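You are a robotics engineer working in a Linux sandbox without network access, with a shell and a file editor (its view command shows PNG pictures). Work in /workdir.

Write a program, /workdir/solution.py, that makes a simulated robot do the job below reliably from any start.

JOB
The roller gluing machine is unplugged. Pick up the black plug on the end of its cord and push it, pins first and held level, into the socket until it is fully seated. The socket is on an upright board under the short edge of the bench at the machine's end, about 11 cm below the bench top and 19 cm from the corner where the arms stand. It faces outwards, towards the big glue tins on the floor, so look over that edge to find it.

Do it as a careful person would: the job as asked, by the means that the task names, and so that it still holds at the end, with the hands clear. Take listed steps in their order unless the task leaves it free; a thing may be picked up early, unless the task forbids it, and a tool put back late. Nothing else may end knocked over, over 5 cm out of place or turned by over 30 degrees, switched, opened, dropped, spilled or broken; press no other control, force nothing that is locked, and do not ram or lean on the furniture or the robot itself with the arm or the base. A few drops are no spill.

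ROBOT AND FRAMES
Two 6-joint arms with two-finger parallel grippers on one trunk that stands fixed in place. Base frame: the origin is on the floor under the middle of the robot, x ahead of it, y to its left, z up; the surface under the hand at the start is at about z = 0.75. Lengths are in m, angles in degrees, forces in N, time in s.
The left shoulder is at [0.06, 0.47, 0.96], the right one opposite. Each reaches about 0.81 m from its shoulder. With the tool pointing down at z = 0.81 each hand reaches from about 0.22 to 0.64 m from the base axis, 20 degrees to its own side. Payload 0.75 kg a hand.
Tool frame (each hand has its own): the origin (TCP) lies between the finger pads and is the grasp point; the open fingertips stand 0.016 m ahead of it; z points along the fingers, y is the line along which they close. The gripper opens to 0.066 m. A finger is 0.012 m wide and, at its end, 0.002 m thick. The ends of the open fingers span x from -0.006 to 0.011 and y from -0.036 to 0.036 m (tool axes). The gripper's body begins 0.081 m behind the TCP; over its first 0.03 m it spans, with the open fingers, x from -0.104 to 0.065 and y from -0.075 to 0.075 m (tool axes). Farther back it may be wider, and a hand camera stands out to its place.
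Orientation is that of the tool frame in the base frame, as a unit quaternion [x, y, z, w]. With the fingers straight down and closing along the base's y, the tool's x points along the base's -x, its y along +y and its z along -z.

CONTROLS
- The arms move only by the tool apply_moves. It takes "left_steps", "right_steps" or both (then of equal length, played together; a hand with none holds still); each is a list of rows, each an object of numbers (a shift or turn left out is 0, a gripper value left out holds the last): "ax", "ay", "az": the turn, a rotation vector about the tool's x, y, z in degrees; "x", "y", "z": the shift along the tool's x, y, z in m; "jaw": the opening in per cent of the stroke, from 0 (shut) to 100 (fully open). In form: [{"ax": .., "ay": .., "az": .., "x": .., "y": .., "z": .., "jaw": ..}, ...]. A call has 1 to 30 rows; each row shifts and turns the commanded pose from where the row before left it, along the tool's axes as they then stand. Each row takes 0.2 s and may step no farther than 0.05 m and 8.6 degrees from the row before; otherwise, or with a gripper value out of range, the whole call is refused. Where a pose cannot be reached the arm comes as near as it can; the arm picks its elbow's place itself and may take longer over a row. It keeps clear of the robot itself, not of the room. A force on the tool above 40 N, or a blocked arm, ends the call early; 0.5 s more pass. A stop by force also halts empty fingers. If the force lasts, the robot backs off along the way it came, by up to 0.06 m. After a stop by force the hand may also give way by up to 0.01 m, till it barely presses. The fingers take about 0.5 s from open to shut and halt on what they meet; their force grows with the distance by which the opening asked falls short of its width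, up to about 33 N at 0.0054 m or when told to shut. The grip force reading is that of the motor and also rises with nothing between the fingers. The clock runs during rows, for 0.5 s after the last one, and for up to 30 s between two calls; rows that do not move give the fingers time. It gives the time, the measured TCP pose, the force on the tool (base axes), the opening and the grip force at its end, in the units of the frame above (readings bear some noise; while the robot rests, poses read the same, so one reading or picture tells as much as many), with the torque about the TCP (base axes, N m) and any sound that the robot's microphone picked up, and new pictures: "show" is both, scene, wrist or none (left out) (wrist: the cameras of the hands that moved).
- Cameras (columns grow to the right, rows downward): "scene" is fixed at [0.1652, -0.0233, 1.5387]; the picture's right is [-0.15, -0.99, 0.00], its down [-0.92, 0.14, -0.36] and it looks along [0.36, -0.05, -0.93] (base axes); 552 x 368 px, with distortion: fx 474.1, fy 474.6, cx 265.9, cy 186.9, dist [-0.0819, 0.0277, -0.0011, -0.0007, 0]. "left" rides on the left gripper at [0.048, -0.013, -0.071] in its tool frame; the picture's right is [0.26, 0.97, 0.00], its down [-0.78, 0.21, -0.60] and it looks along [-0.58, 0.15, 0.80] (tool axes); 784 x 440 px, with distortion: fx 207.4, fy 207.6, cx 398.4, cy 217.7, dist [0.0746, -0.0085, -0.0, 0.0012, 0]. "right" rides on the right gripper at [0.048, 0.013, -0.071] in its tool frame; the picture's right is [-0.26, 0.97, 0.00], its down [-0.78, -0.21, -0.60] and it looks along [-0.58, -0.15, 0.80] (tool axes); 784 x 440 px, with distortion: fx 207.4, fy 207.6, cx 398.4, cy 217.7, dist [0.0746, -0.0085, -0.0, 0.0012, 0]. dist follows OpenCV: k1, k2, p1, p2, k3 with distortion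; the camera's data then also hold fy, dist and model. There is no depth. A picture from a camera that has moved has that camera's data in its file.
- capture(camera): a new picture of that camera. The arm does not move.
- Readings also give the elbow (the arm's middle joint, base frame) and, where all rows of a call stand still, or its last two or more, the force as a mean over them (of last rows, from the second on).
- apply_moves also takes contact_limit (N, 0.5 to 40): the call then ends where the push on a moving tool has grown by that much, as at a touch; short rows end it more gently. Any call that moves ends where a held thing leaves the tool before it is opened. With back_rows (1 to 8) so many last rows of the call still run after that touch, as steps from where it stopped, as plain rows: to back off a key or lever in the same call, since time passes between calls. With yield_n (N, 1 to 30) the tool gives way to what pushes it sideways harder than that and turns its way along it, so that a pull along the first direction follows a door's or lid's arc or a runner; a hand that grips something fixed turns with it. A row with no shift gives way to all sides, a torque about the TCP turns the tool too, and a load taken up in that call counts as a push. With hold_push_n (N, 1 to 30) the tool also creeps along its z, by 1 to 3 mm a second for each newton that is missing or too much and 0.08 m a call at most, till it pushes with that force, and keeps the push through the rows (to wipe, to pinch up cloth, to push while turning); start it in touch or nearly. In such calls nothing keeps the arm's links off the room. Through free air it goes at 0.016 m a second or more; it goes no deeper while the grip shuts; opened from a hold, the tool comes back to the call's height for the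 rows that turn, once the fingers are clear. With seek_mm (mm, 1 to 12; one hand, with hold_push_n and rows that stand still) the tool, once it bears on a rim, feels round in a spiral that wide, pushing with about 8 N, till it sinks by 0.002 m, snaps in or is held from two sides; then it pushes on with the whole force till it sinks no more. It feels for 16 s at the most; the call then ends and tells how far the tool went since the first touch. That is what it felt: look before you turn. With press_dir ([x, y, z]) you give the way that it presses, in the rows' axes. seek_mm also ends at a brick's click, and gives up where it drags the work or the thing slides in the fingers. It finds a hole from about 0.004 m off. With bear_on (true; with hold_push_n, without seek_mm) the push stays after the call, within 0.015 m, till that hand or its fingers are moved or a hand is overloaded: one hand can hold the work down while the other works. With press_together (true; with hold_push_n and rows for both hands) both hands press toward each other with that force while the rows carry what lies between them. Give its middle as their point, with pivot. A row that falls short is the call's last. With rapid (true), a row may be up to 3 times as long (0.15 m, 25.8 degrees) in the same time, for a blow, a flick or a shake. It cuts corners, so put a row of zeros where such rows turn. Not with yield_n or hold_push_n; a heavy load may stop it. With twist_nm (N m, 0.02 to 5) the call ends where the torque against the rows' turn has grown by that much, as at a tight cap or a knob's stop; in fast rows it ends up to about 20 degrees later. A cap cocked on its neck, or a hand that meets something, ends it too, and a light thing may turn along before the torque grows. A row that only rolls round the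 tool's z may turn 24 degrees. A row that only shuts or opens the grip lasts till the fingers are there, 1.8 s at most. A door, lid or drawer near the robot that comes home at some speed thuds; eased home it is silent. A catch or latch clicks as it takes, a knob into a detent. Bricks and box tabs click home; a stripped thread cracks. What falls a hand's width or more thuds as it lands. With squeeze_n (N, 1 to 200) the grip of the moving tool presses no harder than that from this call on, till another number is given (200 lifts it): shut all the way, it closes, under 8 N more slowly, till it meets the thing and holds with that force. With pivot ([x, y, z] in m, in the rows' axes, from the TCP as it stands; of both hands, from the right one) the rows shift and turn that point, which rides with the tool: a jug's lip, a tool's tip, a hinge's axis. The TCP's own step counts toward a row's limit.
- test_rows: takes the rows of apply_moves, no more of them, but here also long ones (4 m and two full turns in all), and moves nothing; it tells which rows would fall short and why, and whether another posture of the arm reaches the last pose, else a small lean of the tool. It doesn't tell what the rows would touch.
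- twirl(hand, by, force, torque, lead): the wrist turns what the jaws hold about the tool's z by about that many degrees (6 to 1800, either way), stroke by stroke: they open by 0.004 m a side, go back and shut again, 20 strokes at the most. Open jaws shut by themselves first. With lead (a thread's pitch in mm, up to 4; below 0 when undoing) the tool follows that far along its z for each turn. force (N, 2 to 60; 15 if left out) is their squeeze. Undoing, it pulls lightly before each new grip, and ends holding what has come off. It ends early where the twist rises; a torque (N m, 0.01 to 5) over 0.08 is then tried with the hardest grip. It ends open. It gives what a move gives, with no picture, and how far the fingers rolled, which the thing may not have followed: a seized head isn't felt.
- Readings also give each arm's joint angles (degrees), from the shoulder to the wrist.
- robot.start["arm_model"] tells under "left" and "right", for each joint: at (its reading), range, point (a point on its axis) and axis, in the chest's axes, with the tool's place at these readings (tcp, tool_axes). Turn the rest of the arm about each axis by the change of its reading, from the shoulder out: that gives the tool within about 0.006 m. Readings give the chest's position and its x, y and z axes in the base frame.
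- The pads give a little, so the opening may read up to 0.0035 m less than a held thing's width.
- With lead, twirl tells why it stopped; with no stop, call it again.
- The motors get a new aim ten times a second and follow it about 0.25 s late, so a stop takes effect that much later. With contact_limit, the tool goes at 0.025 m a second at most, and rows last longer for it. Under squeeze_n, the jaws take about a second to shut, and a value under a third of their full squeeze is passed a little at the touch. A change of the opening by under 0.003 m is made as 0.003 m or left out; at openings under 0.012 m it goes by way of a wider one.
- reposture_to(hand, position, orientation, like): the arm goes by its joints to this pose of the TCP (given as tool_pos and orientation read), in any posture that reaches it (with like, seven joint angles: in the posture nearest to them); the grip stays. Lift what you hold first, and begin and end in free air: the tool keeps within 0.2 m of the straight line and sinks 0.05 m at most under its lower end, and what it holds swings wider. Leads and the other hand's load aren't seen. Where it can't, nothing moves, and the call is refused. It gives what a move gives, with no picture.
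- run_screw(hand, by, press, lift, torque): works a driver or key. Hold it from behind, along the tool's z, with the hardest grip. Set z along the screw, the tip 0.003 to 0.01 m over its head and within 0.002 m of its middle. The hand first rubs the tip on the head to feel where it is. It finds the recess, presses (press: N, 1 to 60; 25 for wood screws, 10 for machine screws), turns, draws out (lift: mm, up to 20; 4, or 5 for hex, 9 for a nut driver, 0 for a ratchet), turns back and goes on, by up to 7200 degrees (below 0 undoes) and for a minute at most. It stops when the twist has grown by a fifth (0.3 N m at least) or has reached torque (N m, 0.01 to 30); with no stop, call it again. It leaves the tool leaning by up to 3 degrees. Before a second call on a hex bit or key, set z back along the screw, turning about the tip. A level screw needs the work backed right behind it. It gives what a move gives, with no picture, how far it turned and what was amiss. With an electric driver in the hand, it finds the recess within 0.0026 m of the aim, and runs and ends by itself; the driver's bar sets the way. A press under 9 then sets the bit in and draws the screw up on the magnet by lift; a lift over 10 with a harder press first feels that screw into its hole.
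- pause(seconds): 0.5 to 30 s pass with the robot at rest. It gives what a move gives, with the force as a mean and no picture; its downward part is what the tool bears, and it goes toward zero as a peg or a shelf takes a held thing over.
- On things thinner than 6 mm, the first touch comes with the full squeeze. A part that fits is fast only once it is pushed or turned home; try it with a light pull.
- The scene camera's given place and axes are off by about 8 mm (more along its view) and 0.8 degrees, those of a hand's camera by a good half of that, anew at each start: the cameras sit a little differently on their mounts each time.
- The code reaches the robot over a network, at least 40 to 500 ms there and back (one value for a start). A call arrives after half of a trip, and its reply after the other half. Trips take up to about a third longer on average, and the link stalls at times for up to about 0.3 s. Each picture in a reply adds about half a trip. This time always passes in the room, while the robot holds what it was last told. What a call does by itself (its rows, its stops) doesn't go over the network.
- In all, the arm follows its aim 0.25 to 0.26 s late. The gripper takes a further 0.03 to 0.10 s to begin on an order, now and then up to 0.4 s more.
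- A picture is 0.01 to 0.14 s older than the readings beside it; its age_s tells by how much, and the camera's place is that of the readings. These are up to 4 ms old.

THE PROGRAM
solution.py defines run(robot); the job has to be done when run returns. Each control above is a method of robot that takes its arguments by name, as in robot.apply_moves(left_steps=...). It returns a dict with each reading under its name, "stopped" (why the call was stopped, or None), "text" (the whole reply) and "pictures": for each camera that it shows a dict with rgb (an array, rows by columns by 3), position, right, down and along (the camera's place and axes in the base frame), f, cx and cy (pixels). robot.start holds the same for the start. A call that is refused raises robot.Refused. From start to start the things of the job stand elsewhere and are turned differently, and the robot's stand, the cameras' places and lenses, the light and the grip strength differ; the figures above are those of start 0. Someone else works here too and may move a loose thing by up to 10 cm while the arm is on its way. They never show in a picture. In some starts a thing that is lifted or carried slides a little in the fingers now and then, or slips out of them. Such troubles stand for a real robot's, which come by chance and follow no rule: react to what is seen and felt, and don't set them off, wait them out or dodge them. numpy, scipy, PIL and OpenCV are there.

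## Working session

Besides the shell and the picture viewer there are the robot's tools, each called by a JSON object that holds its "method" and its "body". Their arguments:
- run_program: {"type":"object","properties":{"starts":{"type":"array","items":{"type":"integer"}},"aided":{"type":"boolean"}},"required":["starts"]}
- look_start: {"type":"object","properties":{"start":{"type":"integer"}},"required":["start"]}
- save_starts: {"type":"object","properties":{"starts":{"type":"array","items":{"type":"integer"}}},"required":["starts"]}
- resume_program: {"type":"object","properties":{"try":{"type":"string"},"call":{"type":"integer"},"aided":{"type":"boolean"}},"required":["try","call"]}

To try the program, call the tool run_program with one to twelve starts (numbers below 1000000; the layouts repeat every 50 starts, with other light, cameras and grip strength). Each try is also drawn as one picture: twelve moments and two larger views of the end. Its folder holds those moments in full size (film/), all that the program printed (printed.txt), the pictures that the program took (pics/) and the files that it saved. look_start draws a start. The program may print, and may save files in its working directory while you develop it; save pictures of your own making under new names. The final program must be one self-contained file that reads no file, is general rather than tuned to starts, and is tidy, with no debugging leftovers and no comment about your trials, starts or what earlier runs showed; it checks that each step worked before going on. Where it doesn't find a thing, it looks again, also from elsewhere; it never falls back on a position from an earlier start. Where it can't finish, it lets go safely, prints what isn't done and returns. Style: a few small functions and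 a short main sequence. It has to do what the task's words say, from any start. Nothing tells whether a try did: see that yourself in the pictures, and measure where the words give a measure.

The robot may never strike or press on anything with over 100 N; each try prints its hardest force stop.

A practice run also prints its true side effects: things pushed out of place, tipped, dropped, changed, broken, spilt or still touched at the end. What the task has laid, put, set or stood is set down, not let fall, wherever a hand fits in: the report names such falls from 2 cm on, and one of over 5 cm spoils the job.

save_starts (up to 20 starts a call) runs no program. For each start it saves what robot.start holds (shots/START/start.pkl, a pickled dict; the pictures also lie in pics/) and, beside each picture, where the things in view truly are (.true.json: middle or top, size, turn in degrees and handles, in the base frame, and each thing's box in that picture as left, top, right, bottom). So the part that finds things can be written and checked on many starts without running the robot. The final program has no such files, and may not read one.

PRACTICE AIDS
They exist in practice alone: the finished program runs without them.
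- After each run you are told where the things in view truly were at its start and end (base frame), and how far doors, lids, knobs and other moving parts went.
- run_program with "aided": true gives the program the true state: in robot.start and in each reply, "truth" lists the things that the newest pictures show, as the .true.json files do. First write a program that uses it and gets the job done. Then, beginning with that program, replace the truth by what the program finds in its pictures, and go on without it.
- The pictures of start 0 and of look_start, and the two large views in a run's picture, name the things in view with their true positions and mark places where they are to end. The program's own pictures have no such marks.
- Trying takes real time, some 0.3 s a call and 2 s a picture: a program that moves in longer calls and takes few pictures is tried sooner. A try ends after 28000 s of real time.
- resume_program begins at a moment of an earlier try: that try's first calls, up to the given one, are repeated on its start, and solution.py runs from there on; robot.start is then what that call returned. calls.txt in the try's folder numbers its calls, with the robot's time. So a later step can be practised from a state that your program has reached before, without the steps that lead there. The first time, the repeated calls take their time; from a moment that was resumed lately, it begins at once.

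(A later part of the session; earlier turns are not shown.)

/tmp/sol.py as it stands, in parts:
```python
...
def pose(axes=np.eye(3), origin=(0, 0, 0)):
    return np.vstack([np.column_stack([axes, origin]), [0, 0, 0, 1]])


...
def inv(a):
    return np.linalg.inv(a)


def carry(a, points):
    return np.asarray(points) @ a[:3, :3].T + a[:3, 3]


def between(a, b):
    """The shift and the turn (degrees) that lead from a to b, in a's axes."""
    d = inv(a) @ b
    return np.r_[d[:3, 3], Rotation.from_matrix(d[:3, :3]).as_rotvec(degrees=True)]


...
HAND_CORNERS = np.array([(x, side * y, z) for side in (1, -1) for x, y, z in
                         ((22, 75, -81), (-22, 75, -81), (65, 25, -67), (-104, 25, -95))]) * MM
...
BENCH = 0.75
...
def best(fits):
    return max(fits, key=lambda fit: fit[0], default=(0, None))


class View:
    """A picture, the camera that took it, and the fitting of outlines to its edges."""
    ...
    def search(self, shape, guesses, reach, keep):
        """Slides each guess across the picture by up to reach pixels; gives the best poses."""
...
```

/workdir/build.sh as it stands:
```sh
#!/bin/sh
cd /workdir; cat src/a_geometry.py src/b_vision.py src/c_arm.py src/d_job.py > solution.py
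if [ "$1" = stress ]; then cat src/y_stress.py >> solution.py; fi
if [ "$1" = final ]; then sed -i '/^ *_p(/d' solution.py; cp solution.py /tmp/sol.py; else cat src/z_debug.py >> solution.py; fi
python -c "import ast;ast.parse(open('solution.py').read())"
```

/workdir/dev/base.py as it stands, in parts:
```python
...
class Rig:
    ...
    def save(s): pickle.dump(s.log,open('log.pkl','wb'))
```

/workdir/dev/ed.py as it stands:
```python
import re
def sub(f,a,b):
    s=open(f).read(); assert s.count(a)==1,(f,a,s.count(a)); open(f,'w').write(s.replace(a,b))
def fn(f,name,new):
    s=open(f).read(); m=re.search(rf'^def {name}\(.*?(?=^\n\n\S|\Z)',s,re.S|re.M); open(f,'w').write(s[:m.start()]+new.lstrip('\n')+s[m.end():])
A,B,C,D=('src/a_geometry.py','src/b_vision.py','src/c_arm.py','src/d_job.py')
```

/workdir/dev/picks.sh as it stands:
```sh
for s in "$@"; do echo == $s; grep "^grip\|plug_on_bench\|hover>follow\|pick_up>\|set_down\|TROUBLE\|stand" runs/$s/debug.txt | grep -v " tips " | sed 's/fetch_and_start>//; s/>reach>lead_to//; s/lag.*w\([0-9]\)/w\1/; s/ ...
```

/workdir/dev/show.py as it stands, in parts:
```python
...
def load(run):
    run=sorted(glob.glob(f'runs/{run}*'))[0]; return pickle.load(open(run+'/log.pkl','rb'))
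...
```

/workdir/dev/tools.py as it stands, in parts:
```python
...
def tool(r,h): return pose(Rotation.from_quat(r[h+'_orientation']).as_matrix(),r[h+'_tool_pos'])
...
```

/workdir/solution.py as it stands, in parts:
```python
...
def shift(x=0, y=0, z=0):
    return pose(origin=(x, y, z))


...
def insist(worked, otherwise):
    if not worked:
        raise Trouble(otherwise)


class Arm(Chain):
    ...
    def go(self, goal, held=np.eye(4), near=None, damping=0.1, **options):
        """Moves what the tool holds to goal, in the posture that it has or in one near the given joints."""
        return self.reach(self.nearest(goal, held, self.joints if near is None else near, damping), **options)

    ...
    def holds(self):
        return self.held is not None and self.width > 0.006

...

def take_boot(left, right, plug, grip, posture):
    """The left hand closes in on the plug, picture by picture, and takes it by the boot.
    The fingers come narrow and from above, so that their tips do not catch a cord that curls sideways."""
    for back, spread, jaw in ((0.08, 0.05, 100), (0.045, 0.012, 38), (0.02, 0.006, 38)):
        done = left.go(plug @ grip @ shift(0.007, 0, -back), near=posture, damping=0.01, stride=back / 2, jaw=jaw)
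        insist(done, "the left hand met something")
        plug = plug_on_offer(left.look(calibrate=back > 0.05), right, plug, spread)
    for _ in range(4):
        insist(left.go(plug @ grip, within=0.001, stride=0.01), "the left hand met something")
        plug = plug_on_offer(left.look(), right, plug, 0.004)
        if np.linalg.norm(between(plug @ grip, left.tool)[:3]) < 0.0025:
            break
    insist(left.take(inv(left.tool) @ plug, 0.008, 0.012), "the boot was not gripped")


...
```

View /tmp/a.png

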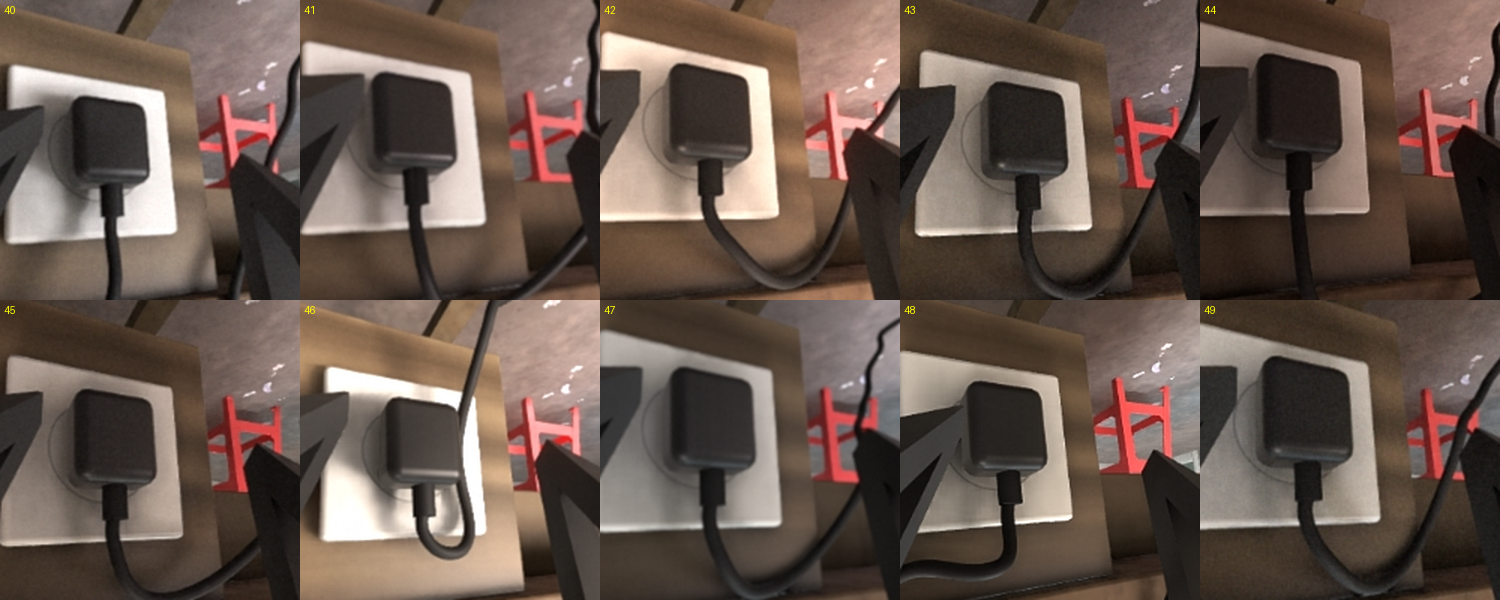

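View /tmp/b.png

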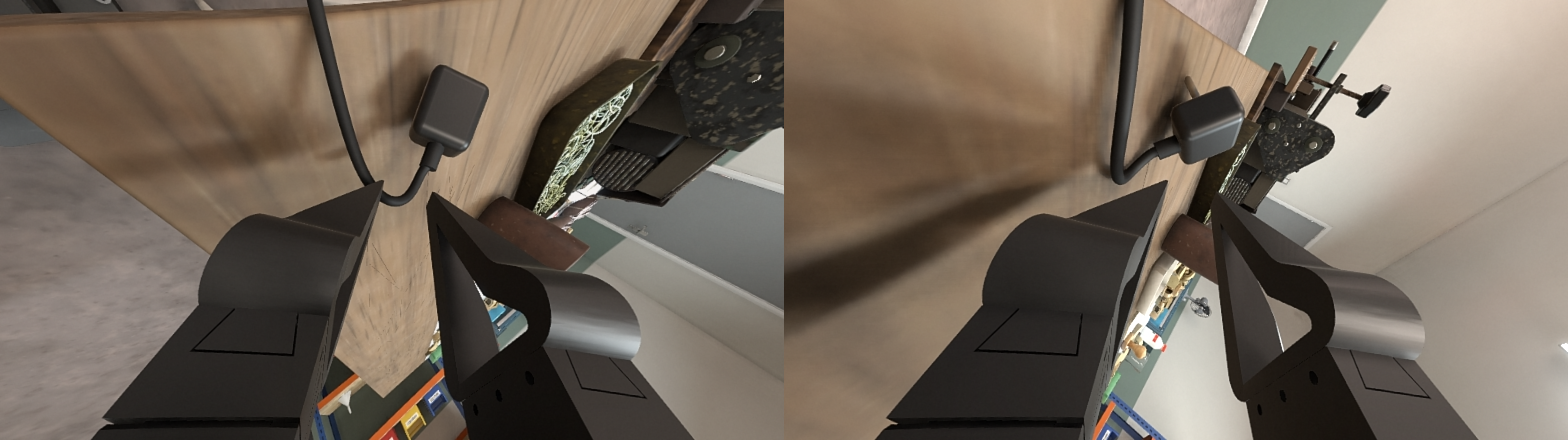

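```bash
cd /workdir && cat > /tmp/t48.py <<'EOF'
import json,numpy as np,sys
from PIL import Image
exec(open('solution_final_093.py.bak').read())
np.set_printoptions(precision=3,suppress=True,linewidth=200)
M=pose(Rotation.from_matrix(np.column_stack([(0.26,0.97,0),(-0.78,0.21,-0.60),(-0.58,0.15,0.80)])).as_matrix(),(0.048,-0.013,-0.071))
W=Image.new('RGB',(1600,400)); prev=None
for i,n in enumerate(('015','018','021','028')):
    p=json.load(open(f'runs/094_start48/pics/{n}_left.json')); im=Image.open(f'runs/094_start48/pics/{n}_left.png').convert('RGB'); p['rgb']=np.asarray(im)
    v=View(p); tool=v.place@inv(M)
    print(n,'tcp',tool[:3,3],'z',tool[:3,2],'lowest corner',carry(tool,HAND_CORNERS)[:,2].min().round(3), '' if prev is None else between(prev,tool)); prev=tool
    W.paste(im.crop((280,30,560,310)).resize((400,400),Image.LANCZOS),(i*400,0))
W.save('/tmp/b.png')
EOF
python /tmp/t48.py
```

```text
015 tcp [ 0.362 -0.037  0.885] z [ 0.45  -0.258 -0.855] lowest corner 0.914 
018 tcp [ 0.362 -0.051  0.843] z [ 0.507 -0.232 -0.83 ] lowest corner 0.867 [-0.009 -0.018  0.039 -2.97   2.42  -2.616]
021 tcp [ 0.377 -0.053  0.82 ] z [ 0.513 -0.228 -0.828] lowest corner 0.843 [ 0.004  0.     0.027 -0.332  0.323 -1.762]
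028 tcp [ 0.406 -0.051  0.793] z [ 0.868 -0.056 -0.494] lowest corner 0.766 [  0.013   0.008   0.036 -28.109  10.56  -15.56 ]
```

View /tmp/b.png

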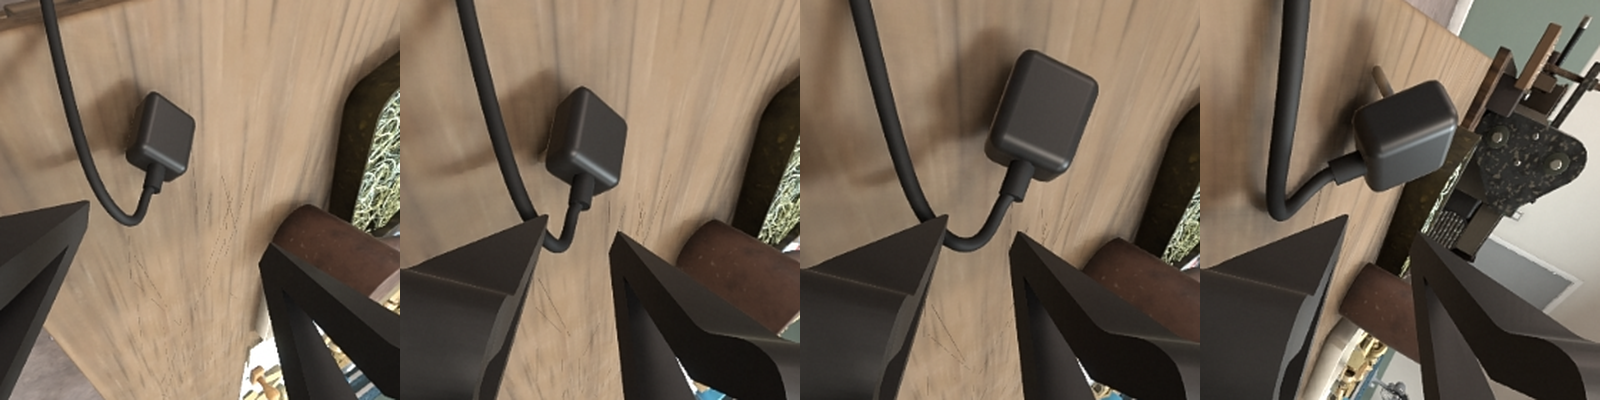

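```bash
cd /workdir && cat > /tmp/low.py <<'EOF'
import pickle,glob,numpy as np
exec(open('solution_final_093.py.bak').read())
for d in sorted(glob.glob('runs/0[5-9]*_start*')):
    try: t=open(d+'/debug.txt').read()
    except: continue
    if 'DIRECT [' not in t: continue
    try: L=pickle.load(open(d+'/log.pkl','rb'))
    except: continue
    hs={}
    for e in L:
        r=e['reply']
        if 'take_boot' in e['who'] and r['right_width']>0.05:
            tool=pose(Rotation.from_quat(r['left_orientation']).as_matrix(),r['left_tool_pos'])
            hs[e['call']]=round((carry(tool,HAND_CORNERS)[:,2].min()-BENCH)*1000)
    print(d[5:],list(hs.values()),[l[8:] for l in t.split('\n') if l.startswith('TROUBLE')])
EOF
python /tmp/low.py
```

```text
050_start103 [159, 142, 117, 104, 100] []
050_start108 [175, 138, 122, 104] []
050_start3 [164, 142, 118, 101] []
050_start53 [159, 142, 120, 100, 103, 102] []
051_start3 [143, 129, 107, 90] ['the plug had to be put within better reach']
051_start8 [132, 128, 105, 91] ['the plug had to be put within better reach']
054_start53 [158, 140, 120, 101] []
070_start603 [158, 146, 125, 107, 109, 106] ['the plug had to be put within better reach']
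070_start608 [164, 138, 118, 101, 104, 102, 102] []
081_start803 [162, 139, 117, 99, 171, 148, 127, 109] ['the plug left the left hand', 'the plug had to be put within better reach']
091_start1103 [163, 137, 118, 101] []
091_start1108 [166, 142, 120, 104, 104, 104, 105] []
```

```bash
cd /workdir && cat > /tmp/e.py <<'EOF'
exec(open('dev/ed.py').read())
sub(D,'''def take_boot(left, right, plug, grip, posture):''','''def close_in(left, right, tool, **options):
    """Takes the left hand to this pose, unless a lying plug has turned so that the hand would come down too low."""
    insist(right.holds() or carry(tool, HAND_CORNERS)[:, 2].min() > BENCH + 0.03, "the plug has turned away")
    insist(left.go(tool, **options), "the left hand met something")


def take_boot(left, right, plug, grip, posture):''')
sub(D,'''        done = left.go(plug @ grip @ shift(0.007, 0, -back), near=posture, damping=0.01, stride=back / 2, jaw=jaw)
        insist(done, "the left hand met something")
''','''        short_of_it = plug @ grip @ shift(0.007, 0, -back)
        close_in(left, right, short_of_it, near=posture, damping=0.01, stride=back / 2, jaw=jaw)
''')
sub(D,'''        insist(left.go(plug @ grip, within=0.001, stride=0.01), "the left hand met something")
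''','''        close_in(left, right, plug @ grip, within=0.001, stride=0.01)
''')
EOF
python /tmp/e.py && ./build.sh final && awk 'length>120' solution.py; diff solution_final_093.py.bak solution.py; cp -r src src_095; cp solution.py solution_final_095.py.bak; ./build.sh
```

```text
726a727,732
> def close_in(left, right, tool, **options):
>     """Takes the left hand to this pose, unless a lying plug has turned so that the hand would come down too low."""
>     insist(right.holds() or carry(tool, HAND_CORNERS)[:, 2].min() > BENCH + 0.03, "the plug has turned away")
>     insist(left.go(tool, **options), "the left hand met something")
> 
> 
731,732c737,738
<         done = left.go(plug @ grip @ shift(0.007, 0, -back), near=posture, damping=0.01, stride=back / 2, jaw=jaw)
<         insist(done, "the left hand met something")
---
>         short_of_it = plug @ grip @ shift(0.007, 0, -back)
>         close_in(left, right, short_of_it, near=posture, damping=0.01, stride=back / 2, jaw=jaw)
735c741
<         insist(left.go(plug @ grip, within=0.001, stride=0.01), "the left hand met something")
---
>         close_in(left, right, plug @ grip, within=0.001, stride=0.01)
```

{"method": "run_program", "body": {"starts": [48,98,148,198]}}

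```text
start 48: the program ran to its end; ended at 366 s after 219 calls; force stops 2, the hardest at 40 N; side effects: none; picture: runs/095_start48/film.png
truly, at the start (base frame, m): roller gluing machine plug middle [0.418, -0.053, 0.769], turned -43.0 degrees; socket middle [0.48, -0.002, 0.64], turned -180.0 degrees; wooden mallet middle [0.744, -0.316, 0.804], turned 151.0 degrees; tangle of rubber bands middle [0.665, -0.12, 0.769], turned 105.0 degrees; tangle of rubber bands middle [0.687, -0.204, 0.769], turned 105.0 degrees; white work tray middle [0.615, -0.385, 0.765], turned 90.0 degrees; tangle of rubber bands middle [0.709, -0.285, 0.769], turned 105.0 degrees; rubber band tin middle [0.716, -0.195, 0.769], turned 105.0 degrees; tangle of rubber bands middle [0.723, -0.105, 0.769], turned 105.0 degrees; roller gluing machine cord middle [0.572, 0.001, 0.659]; tangle of rubber bands middle [0.745, -0.187, 0.769], turned 105.0 degrees
truly, at the end (base frame, m): roller gluing machine plug middle [0.48, 0.012, 0.64], turned -1.0 degrees; socket middle [0.48, -0.002, 0.64], turned -180.0 degrees; roller gluing machine cord middle [0.601, 0.018, 0.69]; tangle of rubber bands middle [0.665, -0.12, 0.769], turned 105.0 degrees; tangle of rubber bands middle [0.723, -0.105, 0.769], turned 105.0 degrees; white work tray middle [0.615, -0.385, 0.765], turned 90.0 degrees; batch card middle [0.602, -0.57, 0.759], turned 99.0 degrees; glued block of batch cards middle [0.598, -0.575, 0.755], turned 92.0 degrees; wooden mallet middle [0.744, -0.316, 0.804], turned 151.0 degrees; rubber band tin middle [0.716, -0.195, 0.769], turned 105.0 degrees
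Once more: the plug has turned away.
Once more: the plug had to be put within better reach.
Once more: the plug has turned away.
The plug is seated in the socket.

start 98: the program ran to its end; ended at 401 s after 215 calls; force stops 5, the hardest at 40 N; side effects: none; picture: runs/095_start98/film.png
truly, at the start (base frame, m): roller gluing machine plug middle [0.418, -0.053, 0.769], turned -43.0 degrees; socket middle [0.48, -0.002, 0.64], turned -180.0 degrees; wooden mallet middle [0.745, -0.316, 0.804], turned 151.0 degrees; tangle of rubber bands middle [0.665, -0.12, 0.769], turned 105.0 degrees; white work tray middle [0.615, -0.385, 0.765], turned 90.0 degrees; tangle of rubber bands middle [0.687, -0.203, 0.769], turned 105.0 degrees; roller gluing machine cord middle [0.572, 0.001, 0.659]; tangle of rubber bands middle [0.709, -0.284, 0.769], turned 105.0 degrees; rubber band tin middle [0.716, -0.194, 0.769], turned 105.0 degrees
truly, at the end (base frame, m): roller gluing machine plug middle [0.48, 0.012, 0.64], turned -1.0 degrees; socket middle [0.48, -0.002, 0.64], turned -180.0 degrees; roller gluing machine cord middle [0.6, 0.018, 0.693]; tangle of rubber bands middle [0.665, -0.12, 0.769], turned 105.0 degrees; tangle of rubber bands middle [0.723, -0.105, 0.769], turned 105.0 degrees; white work tray middle [0.615, -0.385, 0.765], turned 90.0 degrees; batch card middle [0.602, -0.57, 0.759], turned 99.0 degrees; glued block of batch cards middle [0.598, -0.575, 0.755], turned 92.0 degrees; tangle of rubber bands middle [0.687, -0.203, 0.769], turned 105.0 degrees; rubber band tin middle [0.716, -0.194, 0.769], turned 105.0 degrees; wooden mallet middle [0.745, -0.316, 0.804], turned 151.0 degrees; tangle of rubber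 bands middle [0.745, -0.187, 0.769], turned 105.0 degrees; rubber stamp middle [0.595, -0.7, 0.79], turned 90.0 degrees
Once more: the plug has turned away.
Once more: the plug had to be put within better reach.
Once more: the left hand met something.
The plug is seated in the socket.

start 148: the program ran to its end; ended at 556 s after 298 calls; force stops 3, the hardest at 40 N; side effects: none; picture: runs/095_start148/film.png
truly, at the start (base frame, m): roller gluing machine plug middle [0.418, -0.053, 0.769], turned -43.0 degrees; socket middle [0.48, -0.002, 0.64], turned -180.0 degrees; wooden mallet middle [0.744, -0.316, 0.804], turned 151.0 degrees; tangle of rubber bands middle [0.665, -0.12, 0.769], turned 105.0 degrees; tangle of rubber bands middle [0.687, -0.204, 0.769], turned 105.0 degrees; white work tray middle [0.615, -0.385, 0.765], turned 90.0 degrees; rubber band tin middle [0.716, -0.195, 0.769], turned 105.0 degrees; tangle of rubber bands middle [0.723, -0.105, 0.769], turned 105.0 degrees; roller gluing machine cord middle [0.572, 0.001, 0.659]; tangle of rubber bands middle [0.745, -0.187, 0.769], turned 105.0 degrees; tangle of rubber bands middle [0.767, -0.269, 0.769], turned 105.0 degrees
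truly, at the end (base frame, m): roller gluing machine plug middle [0.48, 0.012, 0.64], turned -1.0 degrees; socket middle [0.48, -0.002, 0.64], turned -180.0 degrees; roller gluing machine cord middle [0.603, 0.019, 0.692]; tangle of rubber bands middle [0.665, -0.12, 0.769], turned 105.0 degrees; tangle of rubber bands middle [0.723, -0.105, 0.769], turned 105.0 degrees; white work tray middle [0.615, -0.385, 0.765], turned 90.0 degrees; batch card middle [0.602, -0.57, 0.759], turned 99.0 degrees; glued block of batch cards middle [0.598, -0.575, 0.755], turned 92.0 degrees; tangle of rubber bands middle [0.687, -0.204, 0.769], turned 105.0 degrees; rubber band tin middle [0.716, -0.195, 0.769], turned 105.0 degrees; wooden mallet middle [0.744, -0.316, 0.804], turned 151.0 degrees; tangle of rubber bands middle [0.745, -0.187, 0.769], turned 105.0 degrees
Once more: the plug has turned away.
Once more: the plug has turned away.
Once more: the plug had to be put within better reach.
Once more: the plug has turned away.
Once more: the plug has turned away.
Once more: the plug had to be put within better reach.
Once more: the plug is not where it should be.
The plug is seated in the socket.

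start 198: the program ran to its end; ended at 713 s after 309 calls; force stops 2, the hardest at 40 N; side effects: none; picture: runs/095_start198/film.png
truly, at the start (base frame, m): roller gluing machine plug middle [0.418, -0.053, 0.769], turned -43.0 degrees; socket middle [0.48, -0.002, 0.64], turned -180.0 degrees; wooden mallet middle [0.744, -0.316, 0.804], turned 151.0 degrees; tangle of rubber bands middle [0.665, -0.12, 0.769], turned 105.0 degrees
truly, at the end (base frame, m): roller gluing machine plug middle [0.496, -0.05, 0.766], turned -53.0 degrees; socket middle [0.48, -0.002, 0.64], turned -180.0 degrees; white work tray middle [0.615, -0.385, 0.765], turned 90.0 degrees; batch card middle [0.602, -0.57, 0.759], turned 99.0 degrees; glued block of batch cards middle [0.598, -0.575, 0.755], turned 92.0 degrees; wooden mallet middle [0.744, -0.316, 0.804], turned 151.0 degrees
Once more: the plug has turned away.
Once more: the plug has turned away.
Once more: the plug was not lifted.
Once more: the plug had to be put within better reach.
Once more: the plug has turned away.
Once more: the plug has turned away.
Once more: the plug had to be put within better reach.
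Once more: the plug has turned away.
The plug is not seated: the socket is not where it should be.
```

```bash
cd /workdir && cat > dev/story.py <<'EOF'
import re,sys
for run in sys.argv[1:]:
    print('==',run); best=None; row=[]
    def flush():
        global best
        if best: row.append(best[2]); best=None
    for l in open(f'runs/{run}/debug.txt'):
        m=re.match(r'c(\d+) t\d+ #\d+ (\S+) plug (\S+) at \[([^\]]*)\] \[([^\]]*)\]',l)
        if m and re.search('find_plug|take_boot|pick_up',m.group(2)):
            c,s=int(m.group(1)),float(m.group(3))
            if best and best[0]!=c: flush()
            f=lambda t:','.join(f'{float(x):.0f}' for x in t.split())
            tag='B' if 'take_boot' in m.group(2) else 'P' if 'pick_up' in m.group(2) else 'F'
            if not best or s>best[1]: best=(c,s,f'{tag}{c}({f(m.group(4))}|{f(m.group(5))})')
        elif re.match(r'DIRECT|grip|TROUBLE|  !!|   held',l):
            flush(); t=re.sub(r'\s+',' ',l.strip())
            if '!!' in t: t='!!'+t.split()[1]+' '+'>'.join(t.split()[2].split('>')[1:4])+(' snap' if 'snap' in t else ' force' if 'force' in t else ' lost' if 'left the tool' in t else ' '+t[-40:])
            row.append(t)
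            if 'TROUBLE' in l: print(' '.join(row[1:])); row=[]
    flush(); print(' '.join(row[1:]))
EOF
python dev/story.py 095_start198 095_start48 095_start98
```

```text
== 095_start198
F6(442,-29,741|-87,-38,-37) DIRECT [ 64.7 50.5 65.4 -34. 43. -28. ] B12(408,-56,776|-57,-45,-22) B14(411,-53,777|-55,-44,-22) B16(419,-48,778|-48,-33,-33) B21(424,-45,775|-43,-11,-34) TROUBLE the plug has turned away
F34(442,-30,779|-51,-29,-32) DIRECT [ 68. 54.7 66.8 -62.9 48.3 9.2] B40(426,-35,767|-44,-35,-30) B42(430,-36,769|-44,-38,-30) B44(452,-20,768|-37,-24,-53) TROUBLE the plug has turned away
F57(467,-12,778|126,21,42) DIRECT None grip lean -45 side 12 flip 1 [ 56.6 56.3 56.6 -30.7 57. -161.5] [ 47.1 44.8 70.9 9. 61.5 -158.5] False P60(461,-11,778|-54,-24,-41) P62(461,-13,778|-53,-23,-42) !!69 fetch>pick_up>go lost TROUBLE the plug was not lifted
F85(486,-28,772|-24,-42,6) DIRECT None grip lean -60 side -0 flip -1 [ 43. 56.7 54.6 12.5 53.2 -26.8] [52. 39.3 82.4 -7.9 44.7 26.9] False P88(480,-27,775|155,43,-4) P90(478,-29,776|-22,-46,4) TROUBLE the plug had to be put within better reach
F114(397,-44,776|137,50,6) DIRECT [ 66.1 43.8 85.2 -62.7 23.7 0.3] B120(384,-52,775|-64,-40,-29) B122(386,-51,774|-64,-40,-30) B124(397,-45,775|-49,-30,-36) B130(410,-44,773|-43,-5,-26) TROUBLE the plug has turned away
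F143(437,-27,778|-60,-44,-33) DIRECT [ 62.2 46.9 74. -40.8 34.3 -7. ] B149(425,-34,776|-44,-41,-24) B151(425,-32,772|-43,-41,-26) B153(444,-18,771|-43,-26,-50) TROUBLE the plug has turned away
F166(457,-9,778|126,20,44) DIRECT None grip lean -45 side 25 flip 1 [ 55. 53.3 60.9 -21.9 51.7 -158.5] [ 44. 42.6 76.7 19.8 55.3 -158.8] False P169(451,-7,779|-54,-24,-42) P171(451,-9,778|-55,-24,-42) TROUBLE the plug had to be put within better reach
F195(407,-59,775|-55,-48,5) DIRECT [ 61. 58.5 44.3 -7.6 62. -62. ] B201(399,-74,778|-54,-50,-0) B203(399,-72,776|-53,-49,-1) B205(397,-70,779|-51,-43,-2) B211(396,-64,781|-45,-19,-2) !!212 fetch>take_boot>close_in force B217(399,-64,777|-49,-2,-14) TROUBLE the plug has turned away
F229(394,-62,776|-59,29,-1) F231(400,-67,781|-66,39,2) DIRECT None grip lean 10 side -0 flip -1 [ 53.8 37.5 91.2 -21.2 33.1 44.6] [ 41.4 43.2 69.2 10.1 63.4 112.2] True P234(397,-64,780|-64,34,-2) P236(397,-66,779|-64,34,-5) B244(463,-74,825|-153,-7,-0) B246(460,-75,827|-152,-6,0) B248(459,-75,826|-152,-6,0) B254(458,-74,825|-152,-6,1) B260(458,-74,825|-152,-6,1) B266(458,-74,825|-153,-6,0) B272(459,-75,825|-152,-6,1) held [-2.8 4.1 6.6 2.5 3.3 -1.3] held [-2.6 4.8 5.9 0.6 2.3 -1.2] TROUBLE the socket is not where it should be

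== 095_start48
F6(417,-49,783|-56,-46,-17) DIRECT [ 62.9 48.9 66.1 -24.7 40.5 -32.8] B12(409,-56,780|-56,-45,-22) B14(410,-53,777|-51,-43,-18) B16(429,-40,776|-49,-28,-47) TROUBLE the plug has turned away
F29(443,-32,779|119,27,34) DIRECT None grip lean 45 side -12 flip 1 [ 56.9 51.3 64.9 -27.6 56.6 29.1] [ 29.7 45.5 76.9 52.3 63.5 -99.3] True P32(439,-28,779|120,29,33) grip lean -30 side 25 flip 1 [ 52.1 61.6 41.8 -8.1 77.2 -160.2] [ 41.3 53.2 57.8 24. 78. -160.2] False P36(439,-29,778|-63,-29,-36) P38(439,-30,779|-62,-28,-37) TROUBLE the plug had to be put within better reach
F64(409,-61,776|122,43,-2) DIRECT [ 60.4 58.2 45. -5.6 60.7 -62.1] B70(400,-74,779|-54,-50,-0) B72(399,-72,777|-54,-50,-2) B74(396,-67,779|-62,-42,-23) B79(395,-62,784|-51,-15,-15) B85(392,-78,769|-67,26,-11) TROUBLE the plug has turned away
F98(401,-75,780|-73,34,7) DIRECT None grip lean 20 side -0 flip 1 [ 50.7 40.9 82.3 -5.4 47.8 -144.8] [ 38.5 41.6 73.9 21.6 58.1 -77. ] True P101(398,-70,778|-73,32,2) P103(398,-71,778|-73,32,3) B112(462,-76,828|-154,0,-1) B114(460,-74,826|-154,0,-2) B116(458,-74,825|-153,1,-2) B122(457,-75,821|-151,2,-2) B128(457,-73,820|-151,2,0) B134(457,-72,820|-151,2,0) B140(457,-72,819|-151,3,0) held [ 4.3 0.7 -5. 4.1 -6.2 2.9] held [-1.5 0.9 -0.7 6.1 -5.5 4.5] !!188 push>bear_on>press force !!200 push>bear_on>press force !!214 push>bear_on>press snap
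== 095_start98
F6(423,-41,778|-60,-39,-19) DIRECT [ 64. 48.3 70.9 -37. 37. -24.8] B12(409,-56,776|-52,-43,-18) B14(411,-54,774|-51,-43,-18) B16(434,-40,775|-44,-27,-44) TROUBLE the plug has turned away
F29(448,-27,782|-59,-28,-35) DIRECT None grip lean -45 side 12 flip 1 [ 56.7 53.5 61.4 -28.3 57.5 -154.4] [ 47.2 44.9 70.6 8.9 61.6 -158.4] False P32(443,-27,778|-60,-27,-37) P34(443,-28,778|-60,-27,-39) TROUBLE the plug had to be put within better reach
F56(408,-55,775|-53,-44,6) DIRECT [ 59.6 56.5 47.6 -2.9 59.5 -64.6] B62(399,-74,780|-56,-52,-3) B64(399,-72,777|-54,-49,-2) B66(396,-69,780|-54,-42,-5) B68(396,-71,782|-48,-22,-7) !!69 fetch>take_boot>close_in force !!73 fetch>take_boot>close_in force TROUBLE the left hand met something
!!78 clear_hands>reach>lead_to force !!79 clear_hands>reach>lead_to force F87(407,-80,777|-58,30,-1) F89(401,-68,780|-65,38,4) DIRECT None grip lean 20 side -0 flip 1 [ 50.8 40.5 82.8 -3.9 46.2 -154.6] [ 38.7 41.6 73.9 21.6 58.1 -76.8] True P92(395,-69,778|-63,30,2) P94(396,-70,778|-63,30,2) B106(462,-76,826|-155,1,-1) B108(459,-75,824|-154,2,0) B110(458,-76,821|-153,3,1) B116(458,-76,816|-152,4,1) B122(457,-75,814|-152,4,1) B128(457,-75,814|-151,4,1) B134(456,-74,814|-152,3,0) held [ 5. -2.3 -6.8 3.6 -7.9 1.8] held [-0.6 -0.1 -0.1 6.4 -8. 3.7] !!210 push>bear_on>press snap
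```

View /workdir/runs/095_start198/film.png

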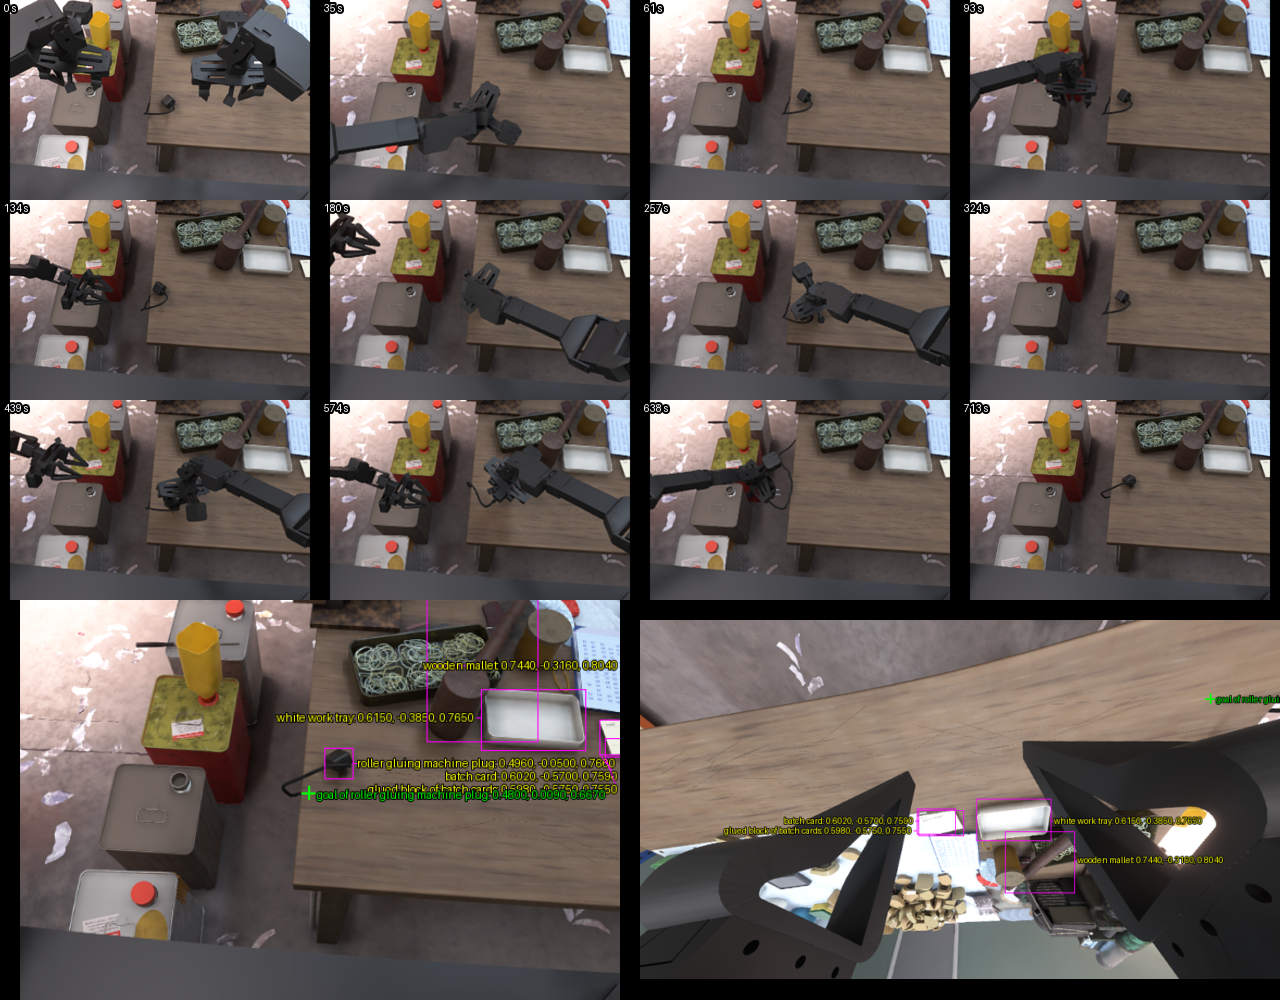

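```bash
cd /workdir && grep -E "^  c(6[5-9]|7[0-9]|8[0-1]) " runs/095_start98/debug.txt | sed 's/fetch_and_start>//; s/>reach>lead_to//; s/fetch>take_boot>//' | tr -s ' ' | cut -c1-170; echo; grep -E "^  c(21[1-3]) " runs/095_start198/debug.txt | sed 's/fetch_and_start>//; s/>reach>lead_to//; s/fetch>take_boot>//' | tr -s ' ' | cut -c1-170; echo; awk '/   held/{n++} n>=2' runs/095_start198/debug.txt | grep -v "^  c" | sed 's/fetch_and_start>//' | tr -s ' ' | cut -c1-150 | head -30; ls runs/095_start198/pics/*.png | tail -6
```

```text
 c65 close_in>go left p[376.3 -69.7 825.4] q[ 62. 52.5 53.4 -9. 56.1 -53.6] lag[ 0.3 0.9 -0.9 -0.3 0.1 0.4] w25.0 F[-13.5 26.3 1.4] {'stride': 0.01, 'jaw': 38}
 c67 close_in>go left p[372.8 -83.7 809.6] q[ 65.8 56.3 50.4 -20.5 55.6 -43.5] lag[ 0.4 0.8 -0.4 -0.2 -0.4 0.5] w25.2 F[-11.5 25.6 4.8] {'stride': 0.01}
 c69 close_in>go left p[366.4 -98.3 811.1] q[ 72.5 68.9 30.1 -39.4 72.4 -34.8] lag[0. 0. 0. 0. 0. 0.] w25.0 F[ 4.7 -14.8 3.5] {'stride': 0.01}
 c70 close_in>go left p[365.6 -92.3 791.4] q[ 72.4 69.1 33.3 -39.9 70.5 -33.5] lag[ 0.1 0.8 -0.9 -0.5 0.7 0.3] w25.0 F[ 2.3 -11.2 3.8] {'stride': 0.01}
 c71 close_in>go left p[365.9 -92.5 792.4] q[ 72.4 69.2 33.1 -40.2 70.7 -33.4] lag[ 0.4 0.8 -1.6 -0.3 1. 0.2] w25.0 F[-6.5 21.5 3.8] {'stride': 0.01}
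 c72 close_in>go left p[364.4 -93.3 792.4] q[ 72.6 69. 33.4 -40.4 70.5 -33. ] lag[ 0.3 0.9 -2.1 -0.1 1.5 -0.3] w25.0 F[ 5.4 -13.8 1.2] {'stride': 0.01}
 c73 close_in>go left p[367.9 -90.4 794.9] q[ 72.3 69.1 32.7 -40.4 71.4 -32.8] lag[0. 0. 0. 0. 0. 0.] w24.8 F[ 8.2 -27.2 -2.1] {'stride': 0.01}
 c74 clear_hands>grip left p[367.9 -91. 798.8] q[ 72.3 69. 32.2 -40.3 71.9 -33.3] lag[-0. 0.1 0.5 -0.1 -0.5 0.4] w29.8 F[-4. 14. -0.2] {'jaw': 45, 'rest': 2}
 c75 clear_hands>go left p[337.2 -94.4 846.8] q[ 75.4 64. 33.1 -39.9 78. -33.6] lag[ 0.3 -2. 1.6 0.2 -0.5 0.8] w29.8 F[ 7.1 -25.7 -6.5] {'stride': 0.015}
 c76 clear_hands left p[336.5 -97.5 870.2] q[ 75.5 61.5 33.8 -39.9 77.9 -33.3] lag[0. 0. 0. 0. 0. 0.] w29.8 F[ 1. -6.5 4.7] 
 c77 clear_hands left p[ 343.4 -104.1 970.9] q[ 75. 53. 32.3 -39.8 78. -33.8] lag[ 0.1 -3.1 0.2 -0.1 -0. 0.3] w29.8 F[ 5.1 -21.9 -0.2] 
 c78 clear_hands left p[350.3 -93.9 979.6] q[ 73.9 50.2 35.7 -39. 77.4 -32.6] lag[0. 0. 0. 0. 0. 0.] w29.8 F[-9.6 31. -5.2] 
 c79 clear_hands left p[372.6 -67.9 970. ] q[ 70.7 48.4 39.6 -36.8 77.9 -30.9] lag[0. 0. 0. 0. 0. 0.] w29.8 F[-12.5 32.4 -7.4] 
 c80 clear_hands left p[ 328.3 450.8 1005.9] q[ 3.5 -17.7 118.9 0.8 76.2 2.8] lag[ 0.4 -0.8 -0.5 -0.8 0.9 1.2] w29.8 F[14.2 -1.2 4. ] 
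 c81 clear_hands>grip right p[ 331.6 -450.1 1004.1] q[ 3.8 -16.5 118.2 0.6 76.5 3.6] lag[-0. 0. -0. 0. -0. -0.] w66.0 F[4.1 0.1 3.2] {'jaw': 100, 'rest': 2}

 c212 close_in>go left p[369. -90.8 807. ] q[ 72.2 69.1 30.4 -39.8 73.6 -36.3] lag[0. 0. 0. 0. 0. 0.] w25.6 F[ 3.8 -14.3 2. ] {'stride': 0.01}
 c213 close_in>go left p[366.3 -88.7 793.2] q[ 72.5 69.3 32.8 -40.7 72. -34.9] lag[ 0.1 0.6 -0.8 0.1 0.4 -0.1] w25.6 F[ 5.4 -16.1 1.8] {'stride': 0.01}

 held [-2.6 4.8 5.9 0.6 2.3 -1.2]
 pads 0.69 [-0.1 0.2 -0.3 0.5 -0.2 1.3]
c283 t641 #131 start_pins>approach>sight>plug_in_fingers plug 0.70 at [504.4 118.1 676.7] [ 34.9 -84.6 30.3] d [-0.1 -0.3 -0.2 1.3 1.4 0.8] (0.1s) 
c283 t641 #132 start_pins>approach>sight>follow socket 0.65 at [496.1 13.4 650.1] [-173.7 -86.8 -179.9] d [ -8.6 -14.2 -7.8 -3.6 -0.6 -0.9] (0.3s) 
c283 t641 #133 start_pins>approach>sight>follow socket 0.65 at [496.1 13.4 650.2] [-174.9 -85.4 179.1] d [ -8.6 -14.3 -7.8 -5. -0.3 -0.8] (3.2s) 
 tips [ 18.7 -28.6 70.9 7. 1.4 2.3] 
 cord True
 pads 0.67 [-0. 0.1 -0.1 0.2 -0.1 -0.2]
c285 t647 #134 start_pins>approach>sight>plug_in_fingers plug 0.68 at [490.1 79.5 659.4] [ 70.2 -86.4 64.7] d [ 0. 0. -0.3 0.9 -0. 0.8] (0.1s) 
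c285 t647 #135 start_pins>approach>sight>follow socket 0.52 at [492.1 18. 646.3] [169.5 -88.3 162.9] d [-3.5 3.4 5.2 1.6 -0.4 0.5] (0.1s) 
c285 t647 #136 start_pins>approach>sight>follow socket 0.52 at [492.1 18.1 646.4] [170.1 -88.3 163.5] d [-3.5 3.4 5.3 1.6 -0.4 0.5] (0.7s) 
 tips [ 4.4 -13.7 30.1 2.3 0.9 2.2] 
 cord True
 pads 0.71 [-0. 0. -0. 0.2 -0.1 -0.2]
c287 t651 #137 start_pins>approach>sight>plug_in_fingers plug 0.71 at [486.4 67.4 646.7] [ 68.2 -87.5 62.3] d [-0. 0. -0.1 0.4 -0.1 0.6] (0.1s) 
c287 t651 #138 start_pins>approach>sight>follow socket 0.54 at [488.8 15.5 644.6] [108.5 -89.4 103.6] d [-3.5 1.8 -2. 1.5 1.6 0.1] (0.1s) 
c287 t651 #139 start_pins>approach>sight>follow socket 0.54 at [488.8 15.4 644.5] [104.8 -89.4 99.8] d [-3.5 1.9 -2.1 1.5 1.5 0.2] (1.2s) 
 tips [ 2.5 -1.8 21.1 1. -1. 1.3] 
 cord True
 pads 0.68 [-0.1 0.1 0.1 0.5 -0.2 0. ]
c293 t668 #140 start_pins>approach>sight>plug_in_fingers plug 0.68 at [486.7 109.8 683.6] [ 36.7 -83.7 31.5] d [-0.1 0.2 -0.1 0.9 0. 0.8] (0.1s) 
c293 t668 #141 start_pins>approach>sight>follow socket 0.56 at [496.2 11.4 647.1] [-174.1 -89.2 -177.2] d [ 7. -2.6 -4.7 -0.6 1.8 -0.6] (0.3s) 
c293 t668 #142 start_pins>approach>sight>follow socket 0.55 at [496.1 11.8 647.4] [-164.3 -88.7 -168.5] d [ 6.9 -2.9 -4.3 -1.1 0.7 -0.9] (3.0s) 
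 tips [ -3.1 -35. 67.6 5.4 -2.1 3. ] 
 cord True
 pads 0.68 [-0.1 0.1 -0. 0.1 -0. 0.3]
c295 t674 #143 start_pins>approach>sight>plug_in_fingers plug 0.71 at [491.7 78.4 659.2] [ 18.1 -86.9 14.7] d [-0.2 -0. -0.2 0.5 -0.4 -1. ] (0.1s) 
c295 t674 #144 start_pins>approach>sight>follow socket 0.54 at [492.4 16.6 647. ] [172.4 -88.5 166.4] d [-3.6 0. 5.4 -0.6 -2.9 0.3] (0.1s) 
c295 t674 #145 start_pins>approach>sight>follow socket 0.55 at [492.3 16.9 647.1] [179.4 -88.4 173.2] d [-3.6 -0.1 5.7 -0.8 -3.1 0.2] (0.6s) 
 tips [ 4. -11.7 30.5 4. 3.3 1.5] 
runs/095_start198/pics/324_left.png
runs/095_start198/pics/326_left.png
runs/095_start198/pics/328_left.png
runs/095_start198/pics/334_left.png
runs/095_start198/pics/337_left.png
runs/095_start198/pics/339_left.png
```

```bash
cd /workdir && python - <<'EOF'
from PIL import Image, ImageDraw
import glob,pickle,numpy as np
W=Image.new('RGB',(1500,600))
for i,n in enumerate((324,326,328,337,339)):
    im=Image.open(f'runs/095_start198/pics/{n}_left.png').convert('RGB').crop((250,40,550,340))
    W.paste(im,(i*300,0))
L=pickle.load(open('runs/095_start198/log.pkl','rb'))
for i,c in enumerate((201,203,205,244,248)):
    e=[e for e in L if e['call']==c][0]
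    W.paste(Image.fromarray(np.uint8(e['picture']['rgb'])).crop((250,40,550,340)),(i*300,300))
W.save('/tmp/a.png')
EOF
grep -c "cord True" runs/095_*/debug.txt; grep -h "   cord" runs/095_start48/debug.txt runs/095_start98/debug.txt runs/095_start148/debug.txt | tr -d ' \n'; echo; python dev/story.py 095_start148 | cut -c1-420
```

```text
runs/095_start148/debug.txt:0
runs/095_start198/debug.txt:5
runs/095_start48/debug.txt:0
runs/095_start98/debug.txt:0
cordFalsecordFalsecordFalsecordFalsecordFalsecordFalsecordFalsecordFalsecordFalsecordFalsecordFalsecordFalse
== 095_start148
F6(419,-44,780|-56,-39,-16) DIRECT [ 64.9 50.5 65.4 -34.1 43.5 -27.3] B12(407,-54,778|-56,-45,-22) B14(410,-53,778|-56,-45,-23) B16(421,-45,778|-47,-36,-34) B22(422,-51,777|-48,-12,-27) TROUBLE the plug has turned away
F35(461,-34,764|144,52,-2) DIRECT [ 55.7 59.2 45.9 -9.2 54.8 -40.5] B40(448,-50,780|-29,-50,3) B42(447,-50,776|-30,-51,0) B44(444,-48,780|-34,-42,-8) B48(442,-53,782|-36,-24,-14) !!49 fetch>take_boot>close_in force B52(444,-57,777|-40,-6,-14) TROUBLE the plug has turned away
F65(476,-28,776|-29,-43,6) DIRECT None grip lean -60 side -0 flip -1 [ 44.4 55.4 55.9 9.2 54.2 -15.8] [51.9 39.4 82.3 -7.9 44.7 26.8] False P68(474,-27,776|-30,-44,3) P70(473,-27,777|-29,-43,3) TROUBLE the plug had to be put within better reach
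F92(403,-52,779|-70,-34,-26) DIRECT [ 66.9 45.7 80.6 -56.4 28.3 -9.3] B98(388,-59,775|-63,-40,-25) B100(390,-59,776|-63,-40,-27) B102(409,-47,776|-58,-29,-47) TROUBLE the plug has turned away
F115(425,-37,780|116,28,32) DIRECT [ 68.1 48.6 79.8 -74.4 36.4 16. ] B121(409,-39,768|-58,-35,-34) B123(412,-40,770|-57,-35,-34) B125(432,-24,769|-43,-23,-46) TROUBLE the plug has turned away
F138(445,-18,783|122,25,39) DIRECT None grip lean -45 side 12 flip 1 [ 57.8 53.6 61.3 -29.9 57. -155. ] [ 47. 44.9 70.8 9. 61.5 -158.6] False P141(443,-16,779|-60,-27,-38) P143(442,-18,778|-59,-25,-42) TROUBLE the plug had to be put within better reach
F166(412,-62,775|121,46,0) DIRECT [ 61.7 59.8 42. -10.2 62.7 -58.6] B172(402,-77,779|-54,-52,-3) B174(403,-75,778|-52,-50,-3) B176(431,-57,781|-47,-33,-31) B182(450,-46,771|-66,-32,-42) TROUBLE the plug is not where it should be
F195(469,-48,778|-53,42,-6) DIRECT None grip lean -0 side -0 flip -1 [45.9 42.1 85.9 -0.2 19.7 6.3] [ 44.8 46.7 61.8 0. 71.4 119.7] True P198(464,-48,779|-52,33,1) P200(466,-49,779|-52,38,-1) B208(466,-77,830|-154,-2,-2) B210(462,-77,829|-153,-1,-2) B212(461,-77,826|-154,-2,-2) B218(460,-77,824|-151,1,-0) B224(460,-76,822|-151,0,0) B230(460,-75,822|-152,-1,-0) B236(460,-76,822|-152,0,0) held [ 5.1 -0.1 -7.8 2.9 -3. 2
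```

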